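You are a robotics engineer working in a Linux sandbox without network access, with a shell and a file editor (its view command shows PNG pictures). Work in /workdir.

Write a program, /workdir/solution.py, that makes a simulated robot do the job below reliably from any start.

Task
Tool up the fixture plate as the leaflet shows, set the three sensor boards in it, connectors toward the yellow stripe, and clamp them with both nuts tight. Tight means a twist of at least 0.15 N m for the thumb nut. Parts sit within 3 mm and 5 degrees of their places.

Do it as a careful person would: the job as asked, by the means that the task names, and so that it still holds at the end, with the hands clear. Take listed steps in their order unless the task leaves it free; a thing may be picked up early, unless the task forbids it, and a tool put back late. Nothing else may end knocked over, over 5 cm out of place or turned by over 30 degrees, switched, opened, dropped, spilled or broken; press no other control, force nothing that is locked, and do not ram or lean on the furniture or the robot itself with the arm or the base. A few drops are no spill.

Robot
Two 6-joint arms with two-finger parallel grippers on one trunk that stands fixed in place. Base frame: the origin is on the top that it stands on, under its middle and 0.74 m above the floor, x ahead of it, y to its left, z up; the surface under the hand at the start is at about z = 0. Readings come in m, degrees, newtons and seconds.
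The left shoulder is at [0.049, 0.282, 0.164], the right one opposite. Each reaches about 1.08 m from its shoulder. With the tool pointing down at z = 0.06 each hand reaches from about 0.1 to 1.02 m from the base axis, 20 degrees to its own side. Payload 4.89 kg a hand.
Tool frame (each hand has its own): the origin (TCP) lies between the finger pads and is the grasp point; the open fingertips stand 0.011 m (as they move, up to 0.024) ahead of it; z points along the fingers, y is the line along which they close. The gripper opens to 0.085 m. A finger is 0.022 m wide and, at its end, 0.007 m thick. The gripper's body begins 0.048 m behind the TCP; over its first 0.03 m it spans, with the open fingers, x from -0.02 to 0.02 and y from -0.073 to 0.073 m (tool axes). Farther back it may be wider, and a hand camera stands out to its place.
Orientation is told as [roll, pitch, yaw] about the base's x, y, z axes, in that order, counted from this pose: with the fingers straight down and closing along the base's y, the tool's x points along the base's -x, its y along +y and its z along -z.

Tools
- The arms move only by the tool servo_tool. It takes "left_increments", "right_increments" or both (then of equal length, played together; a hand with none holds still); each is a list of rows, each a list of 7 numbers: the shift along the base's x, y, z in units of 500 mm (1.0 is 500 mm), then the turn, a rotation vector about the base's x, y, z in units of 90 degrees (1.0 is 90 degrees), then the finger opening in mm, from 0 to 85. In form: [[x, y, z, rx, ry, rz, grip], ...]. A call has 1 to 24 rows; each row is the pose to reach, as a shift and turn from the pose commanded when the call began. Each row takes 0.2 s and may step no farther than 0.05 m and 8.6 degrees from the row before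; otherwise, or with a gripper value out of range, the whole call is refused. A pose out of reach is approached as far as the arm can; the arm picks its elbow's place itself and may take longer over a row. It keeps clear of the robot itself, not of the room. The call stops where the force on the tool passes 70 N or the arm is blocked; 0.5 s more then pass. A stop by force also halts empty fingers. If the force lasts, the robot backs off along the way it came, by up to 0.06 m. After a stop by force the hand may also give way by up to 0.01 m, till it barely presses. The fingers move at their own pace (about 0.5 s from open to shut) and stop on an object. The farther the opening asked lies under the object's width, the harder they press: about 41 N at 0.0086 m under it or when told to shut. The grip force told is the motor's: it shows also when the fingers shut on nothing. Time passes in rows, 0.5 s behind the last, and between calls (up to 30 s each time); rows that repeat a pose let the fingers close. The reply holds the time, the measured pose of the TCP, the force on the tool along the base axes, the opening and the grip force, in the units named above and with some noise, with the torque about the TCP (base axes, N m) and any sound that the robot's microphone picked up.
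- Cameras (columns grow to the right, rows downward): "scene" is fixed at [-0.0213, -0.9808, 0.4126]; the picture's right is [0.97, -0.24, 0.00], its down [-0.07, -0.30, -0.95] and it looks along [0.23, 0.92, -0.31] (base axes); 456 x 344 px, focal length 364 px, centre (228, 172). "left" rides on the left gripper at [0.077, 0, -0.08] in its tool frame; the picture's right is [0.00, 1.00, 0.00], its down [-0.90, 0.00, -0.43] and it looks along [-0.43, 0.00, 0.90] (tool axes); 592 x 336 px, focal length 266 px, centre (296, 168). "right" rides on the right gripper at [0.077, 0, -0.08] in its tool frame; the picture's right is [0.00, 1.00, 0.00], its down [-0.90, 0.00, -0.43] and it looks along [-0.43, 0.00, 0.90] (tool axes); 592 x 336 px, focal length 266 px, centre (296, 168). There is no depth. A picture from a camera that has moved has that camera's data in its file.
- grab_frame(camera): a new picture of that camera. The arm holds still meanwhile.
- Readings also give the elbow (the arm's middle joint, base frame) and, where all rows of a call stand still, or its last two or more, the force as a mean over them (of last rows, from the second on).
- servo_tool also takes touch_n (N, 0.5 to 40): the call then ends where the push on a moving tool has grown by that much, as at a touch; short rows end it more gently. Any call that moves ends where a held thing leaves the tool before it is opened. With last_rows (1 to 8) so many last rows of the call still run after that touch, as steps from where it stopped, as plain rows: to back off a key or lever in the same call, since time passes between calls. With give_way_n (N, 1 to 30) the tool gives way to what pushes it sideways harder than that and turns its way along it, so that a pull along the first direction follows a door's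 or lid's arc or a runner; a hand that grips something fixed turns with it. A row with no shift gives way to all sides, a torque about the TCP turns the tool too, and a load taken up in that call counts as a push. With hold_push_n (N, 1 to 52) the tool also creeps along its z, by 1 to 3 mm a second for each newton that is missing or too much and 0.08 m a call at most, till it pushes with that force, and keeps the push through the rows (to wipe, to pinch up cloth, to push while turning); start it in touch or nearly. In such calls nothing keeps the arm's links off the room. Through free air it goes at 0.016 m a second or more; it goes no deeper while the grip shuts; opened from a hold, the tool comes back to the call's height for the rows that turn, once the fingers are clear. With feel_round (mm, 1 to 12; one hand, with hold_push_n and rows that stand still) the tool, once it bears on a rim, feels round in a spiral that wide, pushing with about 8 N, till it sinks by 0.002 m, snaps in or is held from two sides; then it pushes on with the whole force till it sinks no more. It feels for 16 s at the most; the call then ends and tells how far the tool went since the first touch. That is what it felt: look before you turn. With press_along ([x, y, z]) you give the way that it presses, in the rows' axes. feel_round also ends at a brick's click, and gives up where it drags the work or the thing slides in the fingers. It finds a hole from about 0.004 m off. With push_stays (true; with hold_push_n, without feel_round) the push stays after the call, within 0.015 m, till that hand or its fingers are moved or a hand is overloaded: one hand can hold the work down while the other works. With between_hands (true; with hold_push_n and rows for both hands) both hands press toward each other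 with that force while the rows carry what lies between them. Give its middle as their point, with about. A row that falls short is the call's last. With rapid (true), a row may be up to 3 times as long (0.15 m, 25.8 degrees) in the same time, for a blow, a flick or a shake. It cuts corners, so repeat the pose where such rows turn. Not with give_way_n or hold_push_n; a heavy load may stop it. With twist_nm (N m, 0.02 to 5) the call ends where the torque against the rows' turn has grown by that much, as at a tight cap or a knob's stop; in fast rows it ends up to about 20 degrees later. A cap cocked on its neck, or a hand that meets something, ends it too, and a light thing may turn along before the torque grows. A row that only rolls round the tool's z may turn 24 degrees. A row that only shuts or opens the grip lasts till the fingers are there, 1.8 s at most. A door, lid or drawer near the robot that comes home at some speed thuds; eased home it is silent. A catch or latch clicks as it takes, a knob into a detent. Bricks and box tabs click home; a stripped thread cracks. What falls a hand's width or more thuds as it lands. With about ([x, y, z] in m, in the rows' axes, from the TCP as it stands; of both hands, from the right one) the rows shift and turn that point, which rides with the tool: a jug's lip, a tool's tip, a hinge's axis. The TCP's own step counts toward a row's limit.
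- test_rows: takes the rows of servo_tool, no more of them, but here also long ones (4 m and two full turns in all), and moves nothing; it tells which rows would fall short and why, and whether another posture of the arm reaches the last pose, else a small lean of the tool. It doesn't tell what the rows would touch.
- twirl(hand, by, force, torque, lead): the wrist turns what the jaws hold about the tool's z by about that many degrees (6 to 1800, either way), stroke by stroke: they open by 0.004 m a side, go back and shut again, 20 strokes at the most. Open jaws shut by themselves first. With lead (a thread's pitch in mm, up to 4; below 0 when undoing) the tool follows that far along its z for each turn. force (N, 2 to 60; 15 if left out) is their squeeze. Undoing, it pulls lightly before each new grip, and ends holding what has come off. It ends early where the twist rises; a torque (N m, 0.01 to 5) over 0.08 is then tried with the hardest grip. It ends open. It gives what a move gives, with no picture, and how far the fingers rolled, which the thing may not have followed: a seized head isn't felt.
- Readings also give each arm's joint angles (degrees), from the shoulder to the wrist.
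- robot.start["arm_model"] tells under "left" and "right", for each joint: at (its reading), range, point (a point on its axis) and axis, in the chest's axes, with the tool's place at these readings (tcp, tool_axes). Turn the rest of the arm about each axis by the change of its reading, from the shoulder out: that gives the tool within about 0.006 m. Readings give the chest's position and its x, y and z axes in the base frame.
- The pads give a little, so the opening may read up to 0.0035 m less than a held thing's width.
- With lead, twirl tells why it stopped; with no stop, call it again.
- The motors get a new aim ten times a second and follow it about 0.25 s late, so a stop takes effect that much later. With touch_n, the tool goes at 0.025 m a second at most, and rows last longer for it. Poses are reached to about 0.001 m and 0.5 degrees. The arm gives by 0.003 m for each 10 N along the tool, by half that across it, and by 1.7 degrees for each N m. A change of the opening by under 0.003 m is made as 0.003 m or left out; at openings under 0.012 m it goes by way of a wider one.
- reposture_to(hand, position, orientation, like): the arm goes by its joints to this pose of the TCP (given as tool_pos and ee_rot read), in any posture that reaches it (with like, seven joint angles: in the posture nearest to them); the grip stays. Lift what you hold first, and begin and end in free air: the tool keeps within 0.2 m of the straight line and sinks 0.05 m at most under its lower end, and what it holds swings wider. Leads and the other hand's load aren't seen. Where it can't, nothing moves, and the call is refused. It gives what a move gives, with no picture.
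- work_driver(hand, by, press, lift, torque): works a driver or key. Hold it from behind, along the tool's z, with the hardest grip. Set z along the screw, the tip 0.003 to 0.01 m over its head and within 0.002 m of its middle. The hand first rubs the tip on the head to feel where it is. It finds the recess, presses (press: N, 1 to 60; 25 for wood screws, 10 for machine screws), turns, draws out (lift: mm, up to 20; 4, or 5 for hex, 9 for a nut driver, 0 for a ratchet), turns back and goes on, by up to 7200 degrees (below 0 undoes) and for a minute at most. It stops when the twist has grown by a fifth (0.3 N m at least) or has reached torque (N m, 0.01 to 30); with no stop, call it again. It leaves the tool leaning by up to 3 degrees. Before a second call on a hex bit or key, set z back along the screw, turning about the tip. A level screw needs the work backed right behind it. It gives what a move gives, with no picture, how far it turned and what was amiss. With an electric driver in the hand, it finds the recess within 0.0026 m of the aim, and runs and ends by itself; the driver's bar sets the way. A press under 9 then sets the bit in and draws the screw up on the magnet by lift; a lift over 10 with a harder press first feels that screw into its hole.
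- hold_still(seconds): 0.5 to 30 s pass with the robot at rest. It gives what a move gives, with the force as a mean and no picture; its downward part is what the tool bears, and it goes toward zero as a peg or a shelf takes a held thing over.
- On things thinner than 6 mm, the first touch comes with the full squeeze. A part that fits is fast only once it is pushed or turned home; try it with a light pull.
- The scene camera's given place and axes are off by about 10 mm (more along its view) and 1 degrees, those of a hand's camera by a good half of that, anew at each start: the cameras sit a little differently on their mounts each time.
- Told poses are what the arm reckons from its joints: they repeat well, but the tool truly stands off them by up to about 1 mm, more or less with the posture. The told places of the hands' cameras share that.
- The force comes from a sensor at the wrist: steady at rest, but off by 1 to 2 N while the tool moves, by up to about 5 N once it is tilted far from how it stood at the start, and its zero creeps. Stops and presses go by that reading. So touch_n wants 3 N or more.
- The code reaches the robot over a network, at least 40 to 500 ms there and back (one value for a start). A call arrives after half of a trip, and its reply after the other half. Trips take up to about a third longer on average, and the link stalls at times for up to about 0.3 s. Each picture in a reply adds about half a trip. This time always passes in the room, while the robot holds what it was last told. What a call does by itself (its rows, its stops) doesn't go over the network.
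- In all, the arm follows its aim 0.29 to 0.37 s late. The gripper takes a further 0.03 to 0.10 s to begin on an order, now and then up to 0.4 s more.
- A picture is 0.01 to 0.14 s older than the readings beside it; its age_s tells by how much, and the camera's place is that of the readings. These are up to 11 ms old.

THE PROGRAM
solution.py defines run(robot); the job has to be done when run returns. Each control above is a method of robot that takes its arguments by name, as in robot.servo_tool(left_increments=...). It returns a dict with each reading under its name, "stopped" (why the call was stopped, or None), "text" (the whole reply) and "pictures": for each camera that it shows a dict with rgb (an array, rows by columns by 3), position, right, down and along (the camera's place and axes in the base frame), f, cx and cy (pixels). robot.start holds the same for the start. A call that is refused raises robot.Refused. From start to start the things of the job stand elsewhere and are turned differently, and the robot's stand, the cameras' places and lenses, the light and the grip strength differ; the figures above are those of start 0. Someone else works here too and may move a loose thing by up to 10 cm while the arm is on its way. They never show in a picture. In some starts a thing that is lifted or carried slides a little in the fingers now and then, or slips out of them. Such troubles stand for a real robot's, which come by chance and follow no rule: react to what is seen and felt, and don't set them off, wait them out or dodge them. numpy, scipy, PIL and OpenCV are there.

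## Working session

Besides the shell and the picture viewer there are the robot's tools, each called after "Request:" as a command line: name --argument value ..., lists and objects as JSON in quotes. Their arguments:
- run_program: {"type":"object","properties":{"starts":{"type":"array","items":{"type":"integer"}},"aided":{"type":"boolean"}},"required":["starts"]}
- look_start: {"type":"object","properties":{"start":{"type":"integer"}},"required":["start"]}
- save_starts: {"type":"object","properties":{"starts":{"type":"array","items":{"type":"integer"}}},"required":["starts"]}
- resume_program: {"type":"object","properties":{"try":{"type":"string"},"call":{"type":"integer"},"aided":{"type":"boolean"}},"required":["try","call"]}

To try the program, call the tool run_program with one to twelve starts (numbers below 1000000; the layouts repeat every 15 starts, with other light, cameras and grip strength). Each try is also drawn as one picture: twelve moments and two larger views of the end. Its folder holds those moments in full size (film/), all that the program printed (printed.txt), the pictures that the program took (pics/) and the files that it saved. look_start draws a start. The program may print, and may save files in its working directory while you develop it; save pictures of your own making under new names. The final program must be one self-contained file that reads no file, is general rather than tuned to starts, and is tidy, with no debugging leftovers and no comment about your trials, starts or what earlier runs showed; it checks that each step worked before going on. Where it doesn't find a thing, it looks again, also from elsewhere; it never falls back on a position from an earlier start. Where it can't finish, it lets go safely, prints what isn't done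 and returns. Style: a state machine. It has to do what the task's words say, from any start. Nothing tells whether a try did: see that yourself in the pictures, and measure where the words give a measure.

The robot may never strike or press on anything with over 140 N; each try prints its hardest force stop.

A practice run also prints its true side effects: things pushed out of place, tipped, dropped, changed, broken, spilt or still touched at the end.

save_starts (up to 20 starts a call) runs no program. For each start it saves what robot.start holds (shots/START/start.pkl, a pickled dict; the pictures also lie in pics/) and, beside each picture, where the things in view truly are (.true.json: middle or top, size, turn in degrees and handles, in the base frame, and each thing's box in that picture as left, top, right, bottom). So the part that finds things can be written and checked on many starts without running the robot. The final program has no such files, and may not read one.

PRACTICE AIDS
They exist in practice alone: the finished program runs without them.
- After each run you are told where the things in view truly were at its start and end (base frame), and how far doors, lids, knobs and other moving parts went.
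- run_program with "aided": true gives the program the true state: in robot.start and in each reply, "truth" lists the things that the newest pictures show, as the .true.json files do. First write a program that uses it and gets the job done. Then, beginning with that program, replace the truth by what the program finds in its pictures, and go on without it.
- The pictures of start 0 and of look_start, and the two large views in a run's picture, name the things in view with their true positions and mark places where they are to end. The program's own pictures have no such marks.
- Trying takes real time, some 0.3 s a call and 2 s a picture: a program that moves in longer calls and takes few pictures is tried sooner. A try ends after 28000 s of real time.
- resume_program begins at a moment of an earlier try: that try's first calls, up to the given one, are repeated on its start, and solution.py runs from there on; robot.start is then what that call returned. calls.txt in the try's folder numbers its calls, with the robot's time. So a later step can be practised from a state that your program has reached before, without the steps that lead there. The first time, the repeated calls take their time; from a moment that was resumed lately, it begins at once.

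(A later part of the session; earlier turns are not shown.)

```bash
cd /workdir; cat src/c_shapes.py src/i_world.py
```

```text
# --------------------------------------------------------------------------------------
# Shapes of the plate, the parts and the hand
# --------------------------------------------------------------------------------------

PLATE_TOP = 0.042
PLATE_HALF = (0.089, 0.151)
SLOTS = (-0.082, 0.0, 0.082)
STUDS = (-0.137, 0.137)
STUD_HEIGHT = 0.041
DOWEL_HEIGHT = 0.010
DOWEL_ROW = 0.0515
LEDGE = 0.014
PEG = 0.010
BOARD_THICKNESS = 0.0016

# Colour mixes that rise on crossing an edge outward.
BRIGHTER = (0.30, 0.59, 0.11)
DARKER = (-0.30, -0.59, -0.11)
OFF_RED = (-0.8, 0.4, 0.4)
OFF_YELLOW = (-0.4, -0.4, 0.8)
OFF_GREY = (-1.0, 0.0, 1.0)
ANY = (0.0, 0.0, 0.0)


class Shape:
    """Solid boxes and upright cylinders, and the edges on them that a camera can measure.

    An edge point has a tangent, an outward direction, a colour cue and a role: a STEP is
    measured wherever it shows, a RIDGE is a thin bright line, an OUTLINE is measured only
    where the shape does not lie behind it.
    """

    STEP, RIDGE, OUTLINE = 0, 1, 2

    def __init__(self):
        self.boxes, self.cylinders, self.sides, self.holes = [], [], [], []
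        self.edges = np.zeros((0, 14))

    @staticmethod
    def corners(low, high, count=2):
        """A box's corners, with count points along each of its level edges."""
        return np.array(list(itertools.product(*map(np.linspace, low, high, (count, count, 2)))))

    def _add(self, points, tangents, outward, cue, role, weight):
        columns = [np.broadcast_to(c, (len(points), 3)) for c in (points, tangents, outward, cue)]
        extra = np.broadcast_to([role, weight], (len(points), 2))
        self.edges = np.vstack([self.edges, np.hstack(columns + [extra])])

    def line(self, a, b, outward, cue, role=STEP, pitch=0.003, weight=1.0):
        a, b = np.array(a, float), np.array(b, float)
        length = np.linalg.norm(b - a)
        count = max(1, round(length / pitch) - 1)
        points = a + (b - a) * ((np.arange(count) + 1) / (count + 1))[:, None]
        self._add(points, (b - a) / length, unit(outward), cue, role, weight)

    def rectangle(self, x0, x1, y0, y1, z, cue, role=STEP, pitch=0.003, weight=1.0):
        corners = [(x0, y0, z), (x1, y0, z), (x1, y1, z), (x0, y1, z)]
        for k, outward in enumerate([(0, -1, 0), (1, 0, 0), (0, 1, 0), (-1, 0, 0)]):
            self.line(corners[k], corners[(k + 1) % 4], outward, cue, role, pitch, weight)

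    def circle(self, centre, radius, cue, role=STEP, count=12, weight=1.0, lean=0.0):
        angles = (np.arange(count) + 0.5) * 2 * math.pi / count
        radial = np.stack([np.cos(angles), np.sin(angles), 0 * angles], axis=1)
        self._add(np.array(centre) + radius * radial, np.cross(UP, radial), unit(radial + lean * UP), cue, role, weight)

    def box(self, x0, x1, y0, y1, z0, z1, cue=None, pitch=0.003):
        low, high = np.array([x0, y0, z0]), np.array([x1, y1, z1])
        self.boxes.append((low, high))
        if cue is None:
            return
        for along in range(3):
            others = [axis for axis in range(3) if axis != along]
            for ends in itertools.product((0, 1), repeat=2):
                a, b, outward = low.copy(), high.copy(), np.zeros(3)
                for axis, end in zip(others, ends):
                    a[axis] = b[axis] = (low, high)[end][axis]
                    outward[axis] = 2 * end - 1
                self.line(a, b, outward, cue, self.OUTLINE, pitch)

    def cylinder(self, x, y, radius, z0, z1, cue=None, chamfer=0.0):
        z0, z1 = z0 + chamfer, z1 - chamfer
        self.cylinders.append((np.array([x, y]), radius, z0, z1))
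        if cue is not None:
            self.circle((x, y, z0), radius, cue, self.OUTLINE, 24, lean=-1.0)
            self.circle((x, y, z1), radius, cue, self.OUTLINE, 24, lean=1.0)
            self.sides.append((np.array([x, y]), radius, z0, z1, cue))

    def hole(self, x, y, radius, z0, z1, weight=1.0):
        self.holes.append((x, y, radius, z0, z1))
        self.circle((x, y, z1), radius, BRIGHTER, weight=weight)

    def sketch(self):
        """The same solids with every crease as an edge, to be found in any stance on any background."""
        result = Shape()
        for low, high in self.boxes:
            result.box(*np.column_stack([low, high]).ravel(), ANY, max(0.0025, (high - low).max() / 50))
        for centre, radius, z0, z1 in self.cylinders:
            result.cylinder(*centre, radius, z0, z1, ANY)
        edges = result.edges[np.unique(result.edges[:, :3].round(5), axis=0, return_index=True)[1]]
        around = edges[:, 6:9], np.cross(edges[:, 3:6], edges[:, 6:9])
        quarters = sum(self.contains(edges[:, :3] + sign * 0.4 * MM * way).astype(int) for way in around for sign in (-1, 1))
        result.edges = edges[quarters % 2 == 1]
        result.edges[:, 12] = self.STEP
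        for x, y, radius, *ends in self.holes:
            for z in ends:
                result.circle((x, y, z), radius, BRIGHTER)
        return result

    def hides(self, eye, points):
        """Which points the shape hides from the eye; all in the shape's own axes."""
        rays = points - eye
        rays = np.where(np.abs(rays) < 1e-9, 1e-9, rays)
        hidden = np.zeros(len(points), bool)
        for low, high in self.boxes:
            a, b = (low - eye) / rays, (high - eye) / rays
            enter, leave = np.minimum(a, b).max(axis=1), np.maximum(a, b).min(axis=1)
            hidden |= (enter < leave) & (enter < 1.0) & (leave > 0.0)
        for centre, radius, z0, z1 in self.cylinders:
            start, square = eye[:2] - centre, (rays[:, :2] ** 2).sum(axis=1)
            middle = -(rays[:, :2] @ start) / square
            rest = middle ** 2 - (start @ start - radius ** 2) / square
            half = np.sqrt(np.maximum(rest, 0.0))
            a, b = (z0 - eye[2]) / rays[:, 2], (z1 - eye[2]) / rays[:, 2]
            enter, leave = np.maximum(middle - half, np.minimum(a, b)), np.minimum(middle + half, np.maximum(a, b))
            hidden |= (rest > 0) & (enter < leave) & (enter < 1.0) & (leave > 0.0)
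        return hidden

    def edges_from(self, eye):
        """The edge points in sight from the eye, and their outward directions across the sight line."""
        extra = Shape()
        for centre, radius, z0, z1, cue in self.sides:
            toward = eye[:2] - centre
            if np.linalg.norm(toward) > 2.5 * radius:
                for sign in (-1, 1):
                    angle = math.atan2(toward[1], toward[0]) + sign * math.acos(radius / np.linalg.norm(toward))
                    radial = np.array([math.cos(angle), math.sin(angle), 0.0])
                    foot = np.append(centre, 0.0) + radius * radial
                    extra.line(foot + z0 * UP, foot + z1 * UP, radial, cue, self.OUTLINE, 0.002)
        edges = np.vstack([self.edges, extra.edges])
        points, sight = edges[:, :3], unit(edges[:, :3] - eye)
        outward = np.cross(edges[:, 3:6], sight)
        steep = np.linalg.norm(outward, axis=1) > 0.3
        outward = unit(outward) * np.sign((outward * edges[:, 6:9]).sum(axis=1))[:, None]
        outline = edges[:, 12] == self.OUTLINE
        probe = np.where(outline[:, None], points + 0.5 * MM * outward + 0.2 * sight, points - 0.5 * MM * sight)
        keep = steep & ~self.hides(eye, probe)
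        return edges[keep], outward[keep]

    def contains(self, points, margin=0.0):
        inside = np.zeros(len(points), bool)
        for low, high in self.boxes:
            inside |= ((points > low - margin) & (points < high + margin)).all(axis=1)
        for centre, radius, z0, z1 in self.cylinders:
            inside |= ((np.linalg.norm(points[:, :2] - centre, axis=1) < radius + margin)
                       & (points[:, 2] > z0 - margin) & (points[:, 2] < z1 + margin))
        return inside

    def middle(self):
        return (self.skin(0.002).min(axis=0) + self.skin(0.002).max(axis=0)) / 2

    def radius(self):
        return np.linalg.norm(self.skin(0.002) - self.middle, axis=1).max()

    @functools.lru_cache(maxsize=256)
    def skin(self, pitch):
        """Points spread over the shape's surface, its corners included."""
        def steps(a, b):
            return np.linspace(a, b, max(2, math.ceil((b - a) / pitch) + 1))

        groups = []
        for low, high in self.boxes:
            grid = np.stack(np.meshgrid(*map(steps, low, high)), axis=-1).reshape(-1, 3)
            groups.append(grid[((grid == low) | (grid == high)).any(axis=1)])
        for centre, radius, z0, z1 in self.cylinders:
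            for r, z in [(r, z) for r in steps(0.0, radius)[:-1] for z in (z0, z1)] + [(radius, z) for z in steps(z0, z1)]:
                angles = np.linspace(0, 2 * math.pi, max(1, math.ceil(2 * math.pi * r / min(pitch, radius / 2))), False)
                groups.append(np.column_stack([centre[0] + r * np.cos(angles), centre[1] + r * np.sin(angles), z + 0 * angles]))
        points = np.vstack(groups)
        return points[~self.contains(points, -1e-4)]


def plate_shape():
    """The plate, with its origin in the middle of its top and x toward the yellow stripe."""
    shape, (hx, hy) = Shape(), PLATE_HALF
    shape.box(-hx, hx, -hy, hy, -PLATE_TOP, 0.0)
    shape.rectangle(-hx, hx, -hy, hy, 0.0, DARKER, pitch=0.006)
    shape.line((0.0696, -0.108, 0), (0.0696, 0.108, 0), (-1, 0, 0), OFF_YELLOW, pitch=0.006)
    for sign in (-1, 1):
        shape.line((0.0696, sign * 0.108, 0), (0.087, sign * 0.108, 0), (0, sign, 0), OFF_YELLOW)
    for y in SLOTS:
        shape.circle((0, y, 0), 0.0039, BRIGHTER)
        for x, dy in itertools.product((-DOWEL_ROW, DOWEL_ROW), (-0.018, 0.018)):
            shape.cylinder(x, y + dy, 0.003, 0.0, DOWEL_HEIGHT)
    for y in STUDS:
        shape.cylinder(0.0, y, 0.003, 0.0, STUD_HEIGHT)
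    return shape


def pin_shape(cue):
    shape = Shape()
    shape.cylinder(0, 0, 0.0036, 0.0, PEG + MM)
    shape.cylinder(0, 0, 0.007, PEG, PEG + LEDGE, cue, 0.8 * MM)
    return shape


def block_shape():
    """The stop block, with its ledge toward +x."""
    shape = Shape()
    shape.box(-0.013, 0.013, -0.030, 0.030, 0.0, LEDGE, OFF_RED)
    shape.box(-0.013, 0.0045, -0.030, 0.030, 0.0, 0.021, OFF_RED)
    for y0, y1 in ((-0.030, -0.0275), (0.0275, 0.030)):
        shape.box(-0.013, 0.013, y0, y1, 0.0, 0.021, OFF_RED)
    shape.edges = shape.edges[np.unique(shape.edges[:, :3].round(5), axis=0, return_index=True)[1]]
    for y in (-0.018, 0.018):
        shape.hole(-0.004, y, 0.0032, 0.0, 0.021, weight=2.0)
    return shape


def sleeve_shape():
    shape = Shape()
    shape.cylinder(0, 0, 0.009, 0.0, 0.019, OFF_YELLOW, 0.5 * MM)
    shape.hole(0, 0, 0.0035, 0.0, 0.019)
    return shape


def nut_shape():
    shape = Shape()
    shape.cylinder(0, 0, 0.0073, 0.0, 0.0093)
    shape.cylinder(0, 0, 0.0126, 0.0093, 0.020, ANY)
    shape.hole(0, 0, 0.0033, 0.0, 0.020, weight=2.0)
    return shape


def bar_shape(cue):
    """The hold-down bar, along y, on its three pads."""
    shape = Shape()
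    shape.box(-0.011, 0.011, -0.151, 0.151, 0.003, 0.015, cue, pitch=0.005)
    for y in SLOTS:
        shape.box(-0.009, 0.009, y - 0.012, y + 0.012, 0.0, 0.003)
    for y in STUDS:
        shape.hole(0, y, 0.0035, 0.003, 0.015)
    return shape


def board_shape():
    """The sensor board, with its connector toward +x."""
    shape, top = Shape(), BOARD_THICKNESS
    shape.box(-0.040, 0.040, -0.025, 0.025, 0.0, top)
    shape.box(0.0195, 0.0305, -0.016, 0.016, top, 0.0126)
    shape.cylinder(-0.022, -0.011, 0.004, top, 0.0096)
    shape.rectangle(-0.0395, 0.0395, -0.0245, 0.0245, top, BRIGHTER, Shape.RIDGE)
    shape.rectangle(0.0215, 0.0285, -0.014, 0.014, 0.0126, BRIGHTER)
    shape.rectangle(0.0195, 0.0305, -0.016, 0.016, 0.0126, DARKER)
    shape.circle((-0.022, -0.011, 0.0096), 0.004, DARKER)
    return shape


def fingertip(gap):
    """How far the fingertips stand ahead of the TCP at an opening."""
    return math.sqrt(0.05715 ** 2 - (gap / 2 - 0.005) ** 2) - 0.0325


def finger_shape(millimetres):
    """Both fingers and their links at an opening, in the tool's axes."""
    shape, half, tip = Shape(), millimetres * MM / 2, fingertip(millimetres * MM)
    for width, y0, y1, z0, z1 in ((0.011, 0.0, 0.0075, tip - 0.038, tip),
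                                  (0.008, 0.005, 0.014, tip - 0.038, tip - 0.018),
                                  (0.0135, 0.004, 0.022, tip - 0.045, tip - 0.032),
                                  (0.0135, 0.004, 0.031, -0.050, tip - 0.040),
                                  (0.0195, 0.001, 0.014, -0.050, tip - 0.038)):
        shape.box(-width, width, half + y0, half + y1, z0, z1)
        shape.box(-width, width, -half - y1, -half - y0, z0, z1)
    reach = 0.058 + 0.015 * millimetres / 85
    shape.box(-0.020, 0.020, -reach, reach, -0.085, -0.048)
    return shape


def palm_shape():
    """The gripper's housing and the camera on its bracket, in the tool's axes."""
    shape = Shape()
    shape.cylinder(0, 0, 0.042, -0.150, -0.078)
    shape.box(0.030, 0.095, -0.024, 0.024, -0.125, -0.072)
    return shape


PALM = palm_shape()
PLATE = plate_shape()
PLATE_SKETCH = PLATE.sketch()
SHAPES = {"pin": pin_shape(OFF_GREY), "block": block_shape(), "board": board_shape(),
          "sleeve": sleeve_shape(), "bar": bar_shape(OFF_GREY), "nut": nut_shape()}
SHAPES_OVER_PLATE = {**SHAPES, "pin": pin_shape(ANY), "bar": bar_shape(ANY)}
SKETCHES = {kind: shape.sketch() for kind, shape in SHAPES.items()}



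# --------------------------------------------------------------------------------------
# The parts, their seats and the ways to grip them
# --------------------------------------------------------------------------------------

class Seat:
    """A part's place in the plate's axes; the part begins to engage entry above it."""

    def __init__(self, kind, place, entry):
        self.kind, self.place, self.entry = kind, place, entry
        self.part, self.tight = None, False


def leaflet_steps():
    """The seats in the order of the leaflet."""
    return ([Seat("pin", flat(0, y, -PEG), PEG) for y in SLOTS]
            + [Seat("block", flat(side * 0.0475, y, 0, 90 + 90 * side), DOWEL_HEIGHT) for y in SLOTS for side in (-1, 1)]
            + [Seat("board", flat(0, y, LEDGE), 0.007) for y in SLOTS]
            + [Seat("sleeve", flat(0, y), 0.039) for y in STUDS]
            + [Seat("bar", flat(0, 0, 0.016), 0.020)]
            + [Seat("nut", flat(0, y, 0.031), 0.007) for y in STUDS])


class Part:
    def __init__(self, kind, frame):
        self.kind, self.shape, self.frame = kind, SHAPES[kind], frame
        self.seat, self.inspected = None, False

    @property
    def upward(self):
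        """The stance that the part is nearest to."""
        return max(STANCES[self.kind], key=lambda upward: self.frame[2, :3] @ upward)

    @property
    def up(self):
        return self.frame[:3, :3] @ self.upward

    @property
    def middle(self):
        return apply(self.frame, self.shape.middle)

    @property
    def on_plate(self):
        return self.middle[2] > PLATE_TOP


# The ways in which a part can lie, each as the direction in its own axes that points up.
UPRIGHT, INVERTED, ON_BACK, ON_FRONT, LEANING = (0, 0, 1), (0, 0, -1), (1, 0, 0), (-1, 0, 0), (0.848, 0, 0.530)
STANCES = {"pin": (UPRIGHT, INVERTED, ON_BACK), "block": (UPRIGHT, INVERTED, ON_BACK, ON_FRONT, (0, 1, 0), (0, -1, 0)),
           "board": (UPRIGHT, INVERTED), "sleeve": (UPRIGHT, ON_BACK), "bar": (UPRIGHT, INVERTED, ON_BACK),
           "nut": (UPRIGHT, INVERTED, ON_BACK, LEANING)}
# The stances by way of which a part that lies upside down can be set upright.
HALF_WAY = {"pin": (ON_BACK,), "block": (ON_BACK, ON_FRONT), "nut": (ON_BACK, LEANING)}
END_OVER_END = pose(2 * SHAPES["sleeve"].middle[2] * UP) @ turn("x", 180)


@functools.lru_cache(maxsize=None)
def stance(kind, upward):
    """The pose of a part that lies over the origin with that axis of its own pointing up."""
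    lean = turn("x", 90 * upward[1]) @ turn("y", -math.degrees(math.atan2(upward[0], upward[2])))
    x, y, _ = apply(lean, SHAPES[kind].middle)
    return pose((-x, -y, -apply(lean, SHAPES[kind].skin(0.002))[:, 2].min())) @ lean


def twins(kind, frame):
    """The poses in which a part looks as it does in this one."""
    if kind in ROUND and abs(frame[2, 2]) > 0.87:
        return [frame @ turn("z", yaw) for yaw in range(0, 360, 15)]
    other_way = {"bar": [turn("z", 180)], "sleeve": [END_OVER_END]}.get(kind, [])
    return [frame] + [frame @ change for change in other_way]


def plain_twin(kind, frame):
    """Of the poses in which a part looks the same, the one that has its own z and x axes highest."""
    if kind == "sleeve" and frame[2, 2] < 0:
        frame = frame @ END_OVER_END
    if kind in ROUND:
        return frame @ turn("z", math.degrees(math.atan2(frame[2, 1], frame[2, 0])))
    return frame @ turn("z", 180) if kind == "bar" and frame[2, 0] < 0 else frame


Grip = collections.namedtuple("Grip", "tool width cost")

# Where the fingertips go on an upright part, the hand's yaws, the width and a cost.
SEATING_HOLDS = {
    "pin": [((0, 0, 0.0115), (0,), 0.014, 0)],
    "block": [((0, 0, 0.003), (0, 180), 0.060, 0)] + [((0, y, 0.003), (90, 270), 0.026, 5 + abs(y) / MM) for y in (0, -0.012, 0.012)],
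    "board": [((0.019, 0, 0.004), (0, 180), 0.032, 0)],
    "sleeve": [((0, 0, 0.004), (0,), 0.018, 0)],
    "bar": [((0, 0.034, 0.004), (90, 270), 0.022, 0)],
    "nut": [((0, 0, 0.009), (0,), 0.0252, 0)]}

# The middle between two faces that can be pinched, the yaw of a hand that does so, the width and a cost.
FACES = {
    "pin": [((0, 0, 0.017), 0, 0.014, 0)],
    "block": [((0, 0, 0.0105), 0, 0.060, 0)] + [((0, y, 0.007), 90, 0.026, abs(y) / MM) for y in (0, -0.018, 0.018)],
    "board": [((0.025, 0, 0.007), 0, 0.032, 0), ((0.025, 0, 0.007), 90, 0.011, 10), ((-0.022, -0.011, 0.006), 0, 0.008, 40),
              ((-0.022, -0.011, 0.006), 90, 0.008, 40)],
    "sleeve": [((0, 0, 0.0095), 0, 0.018, 0)],
    "bar": [((0, y, 0.009), 90, 0.022, abs(y) / MM) for y in (0, -0.03, 0.03, -0.06, 0.06)],
    "nut": [((0, 0, 0.014), 0, 0.0252, 0)]}


def seating_grips(kind):
    """The grips from straight above with which a part can be put into its seat."""
    return [Grip(hand_pose(np.add(tips, (0, 0, fingertip(width))), yaw), width, cost)
            for tips, yaws, width, cost in SEATING_HOLDS[kind] for yaw in yaws]


@functools.lru_cache(maxsize=None)
def moving_grips(kind, before, after):
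    """The grips with which a part can be taken from one stance and set down in another."""
    shape, grips = SHAPES[kind], []
    pad = np.array([(x, 0.0, -z) for x in np.arange(-0.010, 0.011, 0.002) for z in np.arange(0.001, 0.03, 0.002)])
    for middle, yaw, width, cost in FACES[kind]:
        fingers, tip = finger_shape(round(width / MM) + 6).skin(0.008), fingertip(width)
        for flip, pitch, aside in itertools.product((0, 180), range(-180, 180, 15), (0.0, -0.005, 0.005, -0.010, 0.010)):
            centred = hand_pose(middle, yaw + flip, pitch)
            leans = [tilt_of(stance(kind, upward) @ centred @ DOWN) for upward in (before, after)]
            if max(leans) > 61:
                continue
            for bite in np.arange(0.008, -0.009, -0.002):
                tool = centred @ pose((aside, 0.0, bite - tip))
                points = apply(tool, fingers) + tool[:3, 2] * (tip - fingertip(width + 0.006))
                if (all(apply(stance(kind, upward), points)[:, 2].min() > 0.002 for upward in (before, after))
                        and not shape.contains(points, 0.0015).any()):
                    touching = [shape.contains(apply(tool, pad + (0, side * (width / 2 - 0.0012), tip))) for side in (-1, 1)]
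                    on_axis = np.abs(apply(tool, pad + (0, 0, tip)) - middle).max(axis=1).min() < 0.003
                    area = min(map(np.sum, touching))
                    if area >= 6 and on_axis:
                        grips.append(Grip(tool, width, cost + 0.6 * max(leans) + 200 / area + abs(aside) / MM))
                    break
    return grips


class World:
    """What is known of the table: the plate, the parts, the seats and all that stands about."""

    def __init__(self, plate, arms):
        self.plate, self.terrain = plate, Terrain()
        self.feet = [apply(arm.kinematics.mirror, arm.kinematics.base) for arm in arms]
        self.brims = np.any([around(foot, BRIM_RADIUS) for foot in self.feet], axis=0)
        self.parts, self.seats = [], leaflet_steps()
        self.explained = np.zeros(GRID_SIZE, bool)
        self.scenery, self.first_views = None, []

    def learn(self, views=()):
        """Brings the scenery up to date; it leaves out every place where a part has been found."""
        self.terrain.carve(views, self.plate)
        propped = [part for part in self.parts if part.kind == "board" and part.frame[2, 3] > 0.008]
        self.explained |= footprint(self.things(), 0.005) | footprint([(part.shape, part.frame) for part in propped], 0.016)
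        self.scenery = self.terrain.heights(self.explained)
        stamp(self.scenery, PLATE, self.plate)

    def cover(self, points):
        """For rows of points: how far they reach in under the plate's rim or a foot's brim; below 0 where they do not."""
        depths = [(PLATE_HALF - np.abs(apply(inverse(self.plate), points)[..., :2])).min(axis=-1)]
        depths += [BRIM_RADIUS - np.linalg.norm((points - foot)[..., :2], axis=-1) for foot in self.feet]
        return np.max(depths, axis=(0, -1))

    def venture(self, parts):
        """Takes the space that an arm's own foot hides beside the parts to be free; returns whether there was any."""
        hidden = np.any([around(foot, 0.17) & ~around(foot, FOOT_RADIUS) for foot in self.feet], axis=0)
        hidden &= np.any([around(part.middle, 0.09) for part in parts], axis=0) & ~self.explained
        self.explained |= hidden
        self.learn()
        return hidden.any()

    def table(self):
        """The mask of the table's top, with the narrow things that lie on it."""
        floor = cv2.morphologyEx(self.terrain.floor().astype(np.uint8), cv2.MORPH_OPEN, disc(4))
        return cv2.dilate(floor, disc(0.04 / CELL)).astype(bool)

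    def whole_table(self):
        """The mask of the table's top with all that is on it."""
        mask = self.table().astype(np.uint8)
        return cv2.fillConvexPoly(mask, cv2.convexHull(cv2.findNonZero(mask)), 1).astype(bool)

    def things(self, *without):
        return [(PLATE, self.plate)] + [(part.shape, part.frame) for part in self.parts if part not in without]

    def relief(self, *without, lowest=0.0):
        heights = np.maximum(self.scenery, np.float32(lowest))
        for shape, frame in self.things(*without)[1:]:
            stamp(heights, shape, frame)
        return Relief(heights, self.brims)

    def loose(self, kind=None):
        return [part for part in self.parts if part.seat is None and kind in (None, part.kind)]

    def knows(self, kind, frame, without=()):
        """Whether a part of that kind with about that pose is on the list already."""
        middle = apply(frame, SHAPES[kind].middle)
        return any(part.kind == kind and part not in without and np.linalg.norm(part.middle - middle) < 0.010 for part in self.parts)

    def neighbours(self, parts):
        """The other loose parts that lie close to any of these."""
        near = footprint([(part.shape, part.frame) for part in parts], 0.035)
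        return [part for part in self.loose() if part not in parts and near[cells_of(apply(part.frame, part.shape.skin(0.008)))].any()]

    def open_seats(self, kind=None):
        return [seat for seat in self.seats if seat.part is None and kind in (None, seat.kind)]

    def seat_at(self, kind, frame):
        """The open seat in which a part with that pose sits, or None. A nut counts anywhere on its thread."""
        for seat in self.open_seats(kind):
            place = self.plate @ seat.place
            off = frame[:3, 3] - place[:3, 3]
            if (np.hypot(*off[:2]) < 0.003 and -0.004 < off[2] < 0.003 + seat.entry * (kind == "nut")
                    and min(angle_between(frame, twin) for twin in twins(kind, place)) < (11.0 if kind in ROUND else 3.5)):
                return seat
        return None
```

```bash
cd /workdir; cat src/f_terrain.py src/g_route.py; cat dev/hooks.py dev/rec.py
```

```text
# --------------------------------------------------------------------------------------
# What stands on the table
# --------------------------------------------------------------------------------------

CELL, GRID_ORIGIN, GRID_SIZE = 0.002, np.array([-0.2, -1.0]), (600, 1000)
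# Each arm's foot takes up more room than it shows: a brim, under which low parts can lie.
FOOT_RADIUS, BRIM_RADIUS, BRIM_BOTTOM, BRIM_TOP = 0.078, 0.100, 0.026, 0.070


def cells_of(points):
    index = np.rint((points[..., :2] - GRID_ORIGIN) / CELL).astype(int)
    return np.clip(index[..., 0], 0, GRID_SIZE[0] - 1), np.clip(index[..., 1], 0, GRID_SIZE[1] - 1)


def on_grid(view, image, height):
    """A view's image laid onto the level grid, whose rows run along x and whose columns run along y."""
    lens = np.array([[view.focal, 0, view.centre[0]], [0, view.focal, view.centre[1]], [0, 0, 1]])
    plane = np.array([[0, CELL, GRID_ORIGIN[0]], [CELL, 0, GRID_ORIGIN[1]], [0, 0, height], [0, 0, 1]])
    homography = lens @ (inverse(view.camera) @ plane)[:3]
    grid = cv2.warpPerspective(image, homography, GRID_SIZE[::-1], flags=cv2.INTER_LINEAR | cv2.WARP_INVERSE_MAP)
    across, down, corner = homography[2].astype(np.float32)
    rows, columns = (np.arange(count, dtype=np.float32) for count in GRID_SIZE)
    grid[across * columns < -(down * rows + corner)[:, None]] = 0
    return grid


def disc(radius):
    steps = np.arange(-math.floor(radius), math.floor(radius) + 1)
    return (np.hypot(steps[:, None], steps) <= radius).astype(np.uint8)


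class Terrain:
    """The space over the table; it counts as taken until the table has been seen through it."""

    LEVELS = np.array([3, 7, 11, 15, 19, 23, 28, 34, 43, 50, 57, 65, 75, 90, 110, 130, 160, 190, 220, 250]) * MM
    TALLEST = 0.29

    def __init__(self):
        self.free = np.zeros((len(self.LEVELS),) + GRID_SIZE, bool)
        self.bare, self.seen = np.zeros((2,) + GRID_SIZE, np.int32)

    def carve(self, views, plate):
        def under(view, mask, level):
            return on_grid(view, mask, level) > 160

        def shrunk(mask):
            return cv2.erode(mask.astype(np.uint8) * 255, disc(1.0))

        for view in views:
            self.bare += under(view, shrunk(view.colours["table"]), 0.0)
            self.seen += under(view, shrunk(view.open & ~view.covered(plate)), 0.0)
        floor = self.floor()
        for view in views:
            pixels = np.stack(np.meshgrid(*map(np.arange, view.rgb.shape[1::-1])), axis=-1)
            table = view.colours["table"] & floor[cells_of(view.on_level(pixels, 0.0))]
            masks = shrunk(table), shrunk(table | (view.covered(plate) & view.open))
            for free, level in zip(self.free, self.LEVELS):
                if level < view.camera[2, 3] - 0.03:
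                    free |= under(view, masks[int(level > PLATE_TOP)], level)

    def floor(self):
        return (self.bare >= 3) | (self.bare > 0.3 * self.seen)

    def heights(self, known):
        """The heights of all things but those under the mask known.

        Pictures from above leave the space over a thing unseen, so a thing of modest size is
        taken to be as high as its rim.
        """
        heights = np.full(GRID_SIZE, self.TALLEST, np.float32)
        for free, level in zip(self.free[::-1], np.append(0.0, self.LEVELS[1:])[::-1]):
            heights[free] = level
        inward = cv2.distanceTransform((heights > 0).astype(np.uint8), cv2.DIST_L2, 3)
        unknown = cv2.morphologyEx(((heights > 0) & ~known).astype(np.uint8), cv2.MORPH_OPEN, disc(2.0))
        heights[unknown == 0] = 0.0
        count, labels, sizes, _ = cv2.connectedComponentsWithStats(unknown)
        beside_known = set(labels[cv2.dilate(known.astype(np.uint8), disc(2.0)) > 0])
        for label, (left, top, width, length, area) in list(enumerate(sizes))[1:]:
            box = np.s_[top:top + length, left:left + width]
            own, depth = labels[box] == label, inward[box]
            if area * CELL ** 2 < 0.0015 and label in beside_known:
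                heights[box][own] = 0.0
            elif area * CELL ** 2 < 0.04:
                rim = heights[box][own & (np.abs(depth - np.clip(depth[own].max() / 5, 3.0, 7.0)) < 1.0)]
                heights[box][own] = np.percentile(rim if len(rim) else heights[box][own], 35) + 0.003
        return heights


def stamp(heights, shape, frame):
    """Raises a map of heights to the top of a shape."""
    points = apply(frame, shape.skin(0.0014))
    np.maximum.at(heights, cells_of(points), points[:, 2])


def footprint(things, margin):
    """The mask of the cells within the margin of any of the (shape, pose) pairs."""
    mask = np.zeros(GRID_SIZE, np.uint8)
    for shape, frame in things:
        rows, columns = cells_of(apply(frame, shape.skin(0.02)))
        cv2.fillConvexPoly(mask, cv2.convexHull(np.column_stack([columns, rows]).astype(np.int32)), 1)
    return cv2.dilate(mask, disc(margin / CELL)).astype(bool)


def around(point, radius):
    """The mask of the cells within a radius of a point."""
    row, column = cells_of(np.asarray(point))
    return cv2.circle(np.zeros(GRID_SIZE, np.uint8), (int(column), int(row)), round(radius / CELL), 1, -1).astype(bool)


class Relief:
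    """A map of heights, and the mask of the cells under a brim, that points of the robot can be checked against."""

    def __init__(self, heights, brims=np.zeros(GRID_SIZE, bool)):
        self.heights, self.brims, self.grown = heights, brims, {}

    def clears(self, points, margin, above=None):
        """For rows of points: whether all keep the margin sideways, and that much above."""
        if margin not in self.grown:
            self.grown[margin] = [cv2.dilate(grid, disc(margin / CELL)) for grid in (self.heights, np.uint8(self.brims))]
        cells, z = cells_of(points), points[..., 2]
        heights, brims = (grid[cells] for grid in self.grown[margin])
        heights = np.maximum(heights, BRIM_TOP * (brims & (z > BRIM_BOTTOM)))
        return (z - heights >= (margin if above is None else above)).all(axis=-1)


# --------------------------------------------------------------------------------------
# Ways through free air
# --------------------------------------------------------------------------------------

MAST = np.array([(0.0, 0.0, z) for z in np.arange(0.0, 0.21, 0.04)] + [(-0.02, 0.0, 0.26), (-0.04, 0.0, 0.32)])
LEAST_ROOM, AMPLE_ROOM, WAY_MARGIN, CEILING = 0.025, 0.07, 0.012, 0.42
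# Places by which a way may lead: x, y toward the arm's own side, and the hand's yaw.
DETOURS = ((0.36, 0.12, 0), (0.52, 0.40, 0), (0.30, -0.10, -45), (0.40, 0.70, 45))


def carried(tools, points):
    """Points in the tool's axes, taken to each of the tool poses."""
    tools = np.asarray(tools)
    return points @ tools[:, :3, :3].transpose(0, 2, 1) + tools[:, None, :3, 3]


def room_for(arm, tools, relief, other_at_rest=False, load=None):
    """For each pose: how far the arm stays from the robot's own bulk and from the ends of its reach.

    It is 0 where the arm cannot take the pose. The points of a load need less room than the arm.
    """
    angles, rooms = [arm.kinematics.joints(tool) for tool in tools], np.zeros(len(tools))
    able = [k for k, q in enumerate(angles) if q is not None]
    if not able:
        return rooms
    angles = np.array([angles[k] for k in able])
    centres, radii, links = arm.kinematics.balls(angles)
    far_centres, far_radii, far_links = arm.other.bulk(other_at_rest)

    def gap(places, sizes, other_places, other_sizes):
        apart = np.linalg.norm(places[:, :, None] - other_places[..., None, :, :], axis=-1)
        return (apart - np.reshape(sizes, (-1, 1)) - other_sizes).min(axis=(1, 2))

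    def balls(first, last=7):
        chosen = (links >= first) & (links <= last)
        return centres[:, chosen], radii[chosen]

    gaps = [gap(*balls(4), *balls(0, 2)), gap(*balls(7), *balls(3, 3)) + 0.01,
            gap(*balls(2), far_centres, far_radii) + 0.005, gap(*balls(3), MAST, 0.0),
            LEAST_ROOM + np.minimum(0.004 * (158.0 - angles[:, 2]), 0.002 * (angles[:, 2] - 12.0))]
    if load is not None:
        points = carried(tools, load[::len(load) // 40 + 1])[able]
        gaps += [gap(points, 0.0, *bulk) + 0.015 for bulk in (balls(1, 3), (far_centres[far_links > 0], far_radii[far_links > 0]))]
    rooms[able] = np.min(gaps, axis=0) * relief.clears(balls(4, 5)[0] - 0.03 * UP, 0.04, 0.02)
    return rooms


def hand_clears(tools, opening, relief, margin, above=None, load=None):
    """For each pose: whether the hand, and the points of what it holds, keep clear of the relief."""
    fingers = finger_shape(round(opening / MM)).skin(0.004 if margin < 0.005 else 0.008)
    points = fingers if load is None else np.vstack([fingers, load])
    return (relief.clears(carried(tools, points), margin, above)
            & relief.clears(carried(tools, PALM.skin(0.012)), max(margin, WAY_MARGIN)))


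def sweep(arm, start, goal):
    """Poses along which the joints turn evenly while the height changes evenly, or None."""
    first, last = arm.kinematics.joints(start), arm.kinematics.joints(goal)
    if first is None or last is None:
        return None
    count = 2 + math.ceil(max(np.abs(last - first).max() / 4.0, distance(start, goal) / 0.015))
    tools = arm.kinematics.tools(np.linspace(first, last, count))
    tools[:, 2, 3] = np.linspace(start[2, 3], goal[2, 3], count)
    tools[0], tools[-1] = start, goal
    return list(tools)


def climb(arm, tool, opening, relief, load):
    """Poses that lead up from a pose, veering off where straight up would be tight for the arm."""
    poses, veers = [tool], [pose(0.02 * turn("z", yaw)[:3, 0]) for yaw in range(0, 360, 45)]
    while poses[-1][2, 3] < CEILING:
        options = [raised(poses[-1], 0.015)]
        rooms = room_for(arm, options, relief, load=load)
        if rooms[0] < AMPLE_ROOM:
            aside = [veer @ options[0] for veer in veers]
            clear = hand_clears(aside, opening, relief, WAY_MARGIN, load=load)
            options, rooms = options + aside, np.append(rooms, (room_for(arm, aside, relief, load=load) - 0.003) * clear)
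        if rooms.max() < LEAST_ROOM:
            break
        poses.append(options[rooms.argmax()])
    return poses


def routes(arm, start, goal, opening, relief, load=None):
    """Yields clear ways from start to goal, the lowest first, each with its room and as legs."""
    def up_to(poses, height):
        return poses[:1 + sum(tool[2, 3] < height - 0.005 for tool in poses)]

    climbs = [climb(arm, tool, opening, relief, load) for tool in (start, goal)]
    lowest = min(start[2, 3], goal[2, 3])
    for detour in [[]] + [[hand_pose((x, y * arm.sign, 0.0), yaw * arm.sign)] for x, y, yaw in DETOURS]:
        for height in np.arange(max(lowest, 0.14), CEILING, 0.06) if detour else np.arange(lowest, max(lowest + MM, CEILING), 0.015):
            up, down = (up_to(poses, height) for poses in climbs)
            stops = [up[-1], *(raised(tool, height) for tool in detour), down[-1]]
            if not hand_clears(stops, opening, relief, WAY_MARGIN, load=load).all():
                continue
            across = [sweep(arm, a, b) for a, b in zip(stops, stops[1:])]
            if all(leg is not None and hand_clears(leg, opening, relief, WAY_MARGIN, load=load).all() for leg in across):
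                legs = [up, *across, down[::-1]]
                room = room_for(arm, [tool for leg in legs for tool in leg[::2]][1:], relief, load=load).min()
                if room >= LEAST_ROOM:
                    yield room, legs


def rows_along(start, legs, stride):
    """The legs thinned out to rows, with a pause at each corner."""
    rows = [start]
    for leg in legs:
        if distance(leg[-1], rows[-1]) < MM and angle_between(leg[-1], rows[-1]) < 1.0 and leg is not legs[-1]:
            continue
        if len(rows) > 1:
            rows.append(rows[-1])
        for tool, following in zip(leg, leg[1:] + [None]):
            if following is None or distance(following, rows[-1]) > stride or angle_between(following, rows[-1]) > 7.5:
                rows += straight(rows[-1], tool, stride)
    return rows[1:]


def travel(arm, goal, relief, load=None):
    """Takes the hand to a pose; returns False if there is no way or the move was stopped."""
    for room, legs in itertools.islice(routes(arm, arm.aim, goal, max(arm.gap, arm.opening), relief, load), 8):
        rows = rows_along(arm.aim, legs, 0.045 if load is None else 0.03)
        if room >= AMPLE_ROOM or arm.reaches(rows):
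            return arm.follow(rows + [goal])
    return False

import time as _time, pickle as _pickle
np.set_printoptions(precision=2,suppress=True,linewidth=200)
def fmt(T): return '(%.1f %.1f %.1f|y%.1f t%.1f)'%(*(T[:3,3]*1000),yaw_of(T),tilt_of(T))
def _d(a,b):
    d=difference(a,b); return '[%.1f %.1f %.1f|%.1f %.1f %.1f]'%(*(d[:3]*1000),*np.degrees(d[3:]))
_TR=open('trace.txt','w'); _JOB=[]
def _n():
    return len(getattr(_JOB[0].robot,'log',[])) if _JOB else 0
def trace(*a): print(_n(),*a,file=_TR,flush=True)
_print=print
def print(*a,**k):
    if 'file' not in k:
        _print('##',_n(),*a,file=_TR,flush=True)
        if 'is in its seat' in str(a[0]): return
        a=(_n(),)+a
    _print(*a,**k)
def _state(name):
    f=getattr(Job,name)
    @functools.wraps(f)
    def g(self):
        if not _JOB: _JOB.append(self)
        t=_time.process_time(); r=f(self); t=_time.process_time()-t; s=''
        if name=='choose' and r.__name__ in('approach','inspect') and self.pick and self.pick.part is self.part:
            p,q=self.pick,self.goal; s='%s %s %s w%d o%d lean%d c%d+%d -> %s %s'%(p.part.kind,fmt(p.part.frame),p.arm.side,p.grip.width*1000,p.opening*1000,tilt_of(p.frame@p.grip.tool@DOWN),p.cost,q.cost,'SEAT' if q.seat else 'ASIDE',fmt(q.frame))
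            if not q.seat and r.__name__=='approach': _print(_n(),s)
        if name in('grasp','carry','insert','screw_down','set_down'): s='gap %.1f F %s %s'%(self.arm.gap*1000,self.arm.force,self.arm.stopped or '')
        if name=='search': s=' '.join('%s%s'%(p.kind,fmt(p.frame)) for p in self.leads)
        if name=='examine': s='dead end' if self.dead_ends else '%s%s'%(self.world.parts[-1].kind,fmt(self.world.parts[-1].frame)); _print(_n(),'examine',s)
        if name in('take_stock',): s=' '.join('%s%s'%(p.kind,fmt(p.frame)) for p in self.world.loose())
        if name=='take_stock': _pickle.dump(({a.side:a.mount for a in self.arms},{a.side:a.plate for a in self.arms}),open('cal.pkl','wb'))
        trace(name,'%.1fs'%t if t>1 else '',s); return r
    setattr(Job,name,g)
for _k in 'survey calibrate take_stock search examine inspect choose approach grasp carry insert release screw_down verify set_down dropped recover retighten audit finish'.split(): _state(_k)
_FITS=[]; _DEPTH=[]
_fi=Fit.__init__
def _fit_init(self,*a,**k):
    _fi(self,*a,**k); _FITS.append((self.support,self.count,self.frame)); del _FITS[:-40]
Fit.__init__=_fit_init
def _sup(frame=None):
    c=[f for f in _FITS if frame is not None and np.allclose(f[2],frame,atol=1e-7)] or _FITS
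    f=max(c,key=lambda f:f[0],default=(0,0)); return 'sup %.2f n %d'%f[:2]
def _wrapf(name,show):
    f=globals()[name]
    def g(*a,**k):
        _FITS.clear(); _DEPTH.append(1); r=f(*a,**k); _DEPTH.pop()
        if not _DEPTH: trace('   ',name,show(r,*a,**k))
        _FITS.clear(); return r
    globals()[name]=g
_wrapf('measure_loose',lambda r,w,p,v:'%d views %s %s'%(len(v),_sup(r),'NONE' if r is None else _d(r,p.frame)))
_wrapf('plate_offset',lambda r,w,v,l:'%s %s'%(_sup(),_d(r@w.plate,w.plate)))
_wrapf('measure_held',lambda r,p,h,v,height_known=False:'%s %s'%(_sup(v.tool@r),_d(r,h)))
_wrapf('sits',lambda r,w,p,pl,v:'%s %s %s'%(r,_sup(),_d(max(_FITS,key=lambda f:f[0])[2],pl)))
_lower=Job.lower
def _low(self,target,*a,**k):
    r=_lower(self,target,*a,**k); trace('    lower',_d(self.arm.tool,target),self.arm.force,(self.arm.stopped or '')[:30]); return r
Job.lower=_low

_follow=Arm.follow
def _fol(self,targets,**o):
    a=self.tool; r=_follow(self,targets,**o)
    if 'feel_round' in o: trace('    feel',_d(self.tool,a),self.force,{k:v for k,v in self.robot.log[-1][2].items() if not k.startswith(('left','right','chest')) and k not in('text','truth','pictures')})
    return r
Arm.follow=_fol

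_sg=Locator.sightings
def _sgs(self,area,*a):
    r=_sg(self,area,*a); trace('    sightings',len(self.views),'views',' | '.join('%.0f/%.2f %s'%(q.evidence,q.agreement,fmt(q.frame)) for q in r[:4])); return r
Locator.sightings=_sgs
_tt=Job.thread_takes
def _tts(self):
    r=_tt(self); trace('    thread',r,[ (x[2][self.arm.side+'_tool_pos'][2],x[2][self.arm.side+'_ft_force'][2]) for x in self.robot.log[-5:]]); return r
Job.thread_takes=_tts

import pickle as _pk, traceback as _tb
class _Rec:
    def __init__(s, robot):
        s._r=robot; s.start=robot.start; s.Refused=robot.Refused; s.log=[('start',{},robot.start)]
    def __getattr__(s, name):
        f=getattr(s._r,name)
        def call(**kw):
            try: r=f(**kw)
            except s.Refused as e:
                s.log.append((name,kw,{'refused':str(e)})); print('REFUSED',name,e); raise
            s.log.append((name,kw,r)); return r
        return call
_run=run
def run(robot):
    rec=_Rec(robot)
    try: _run(rec)
    finally: _pk.dump(rec.log,open('log.pkl','wb'))
```

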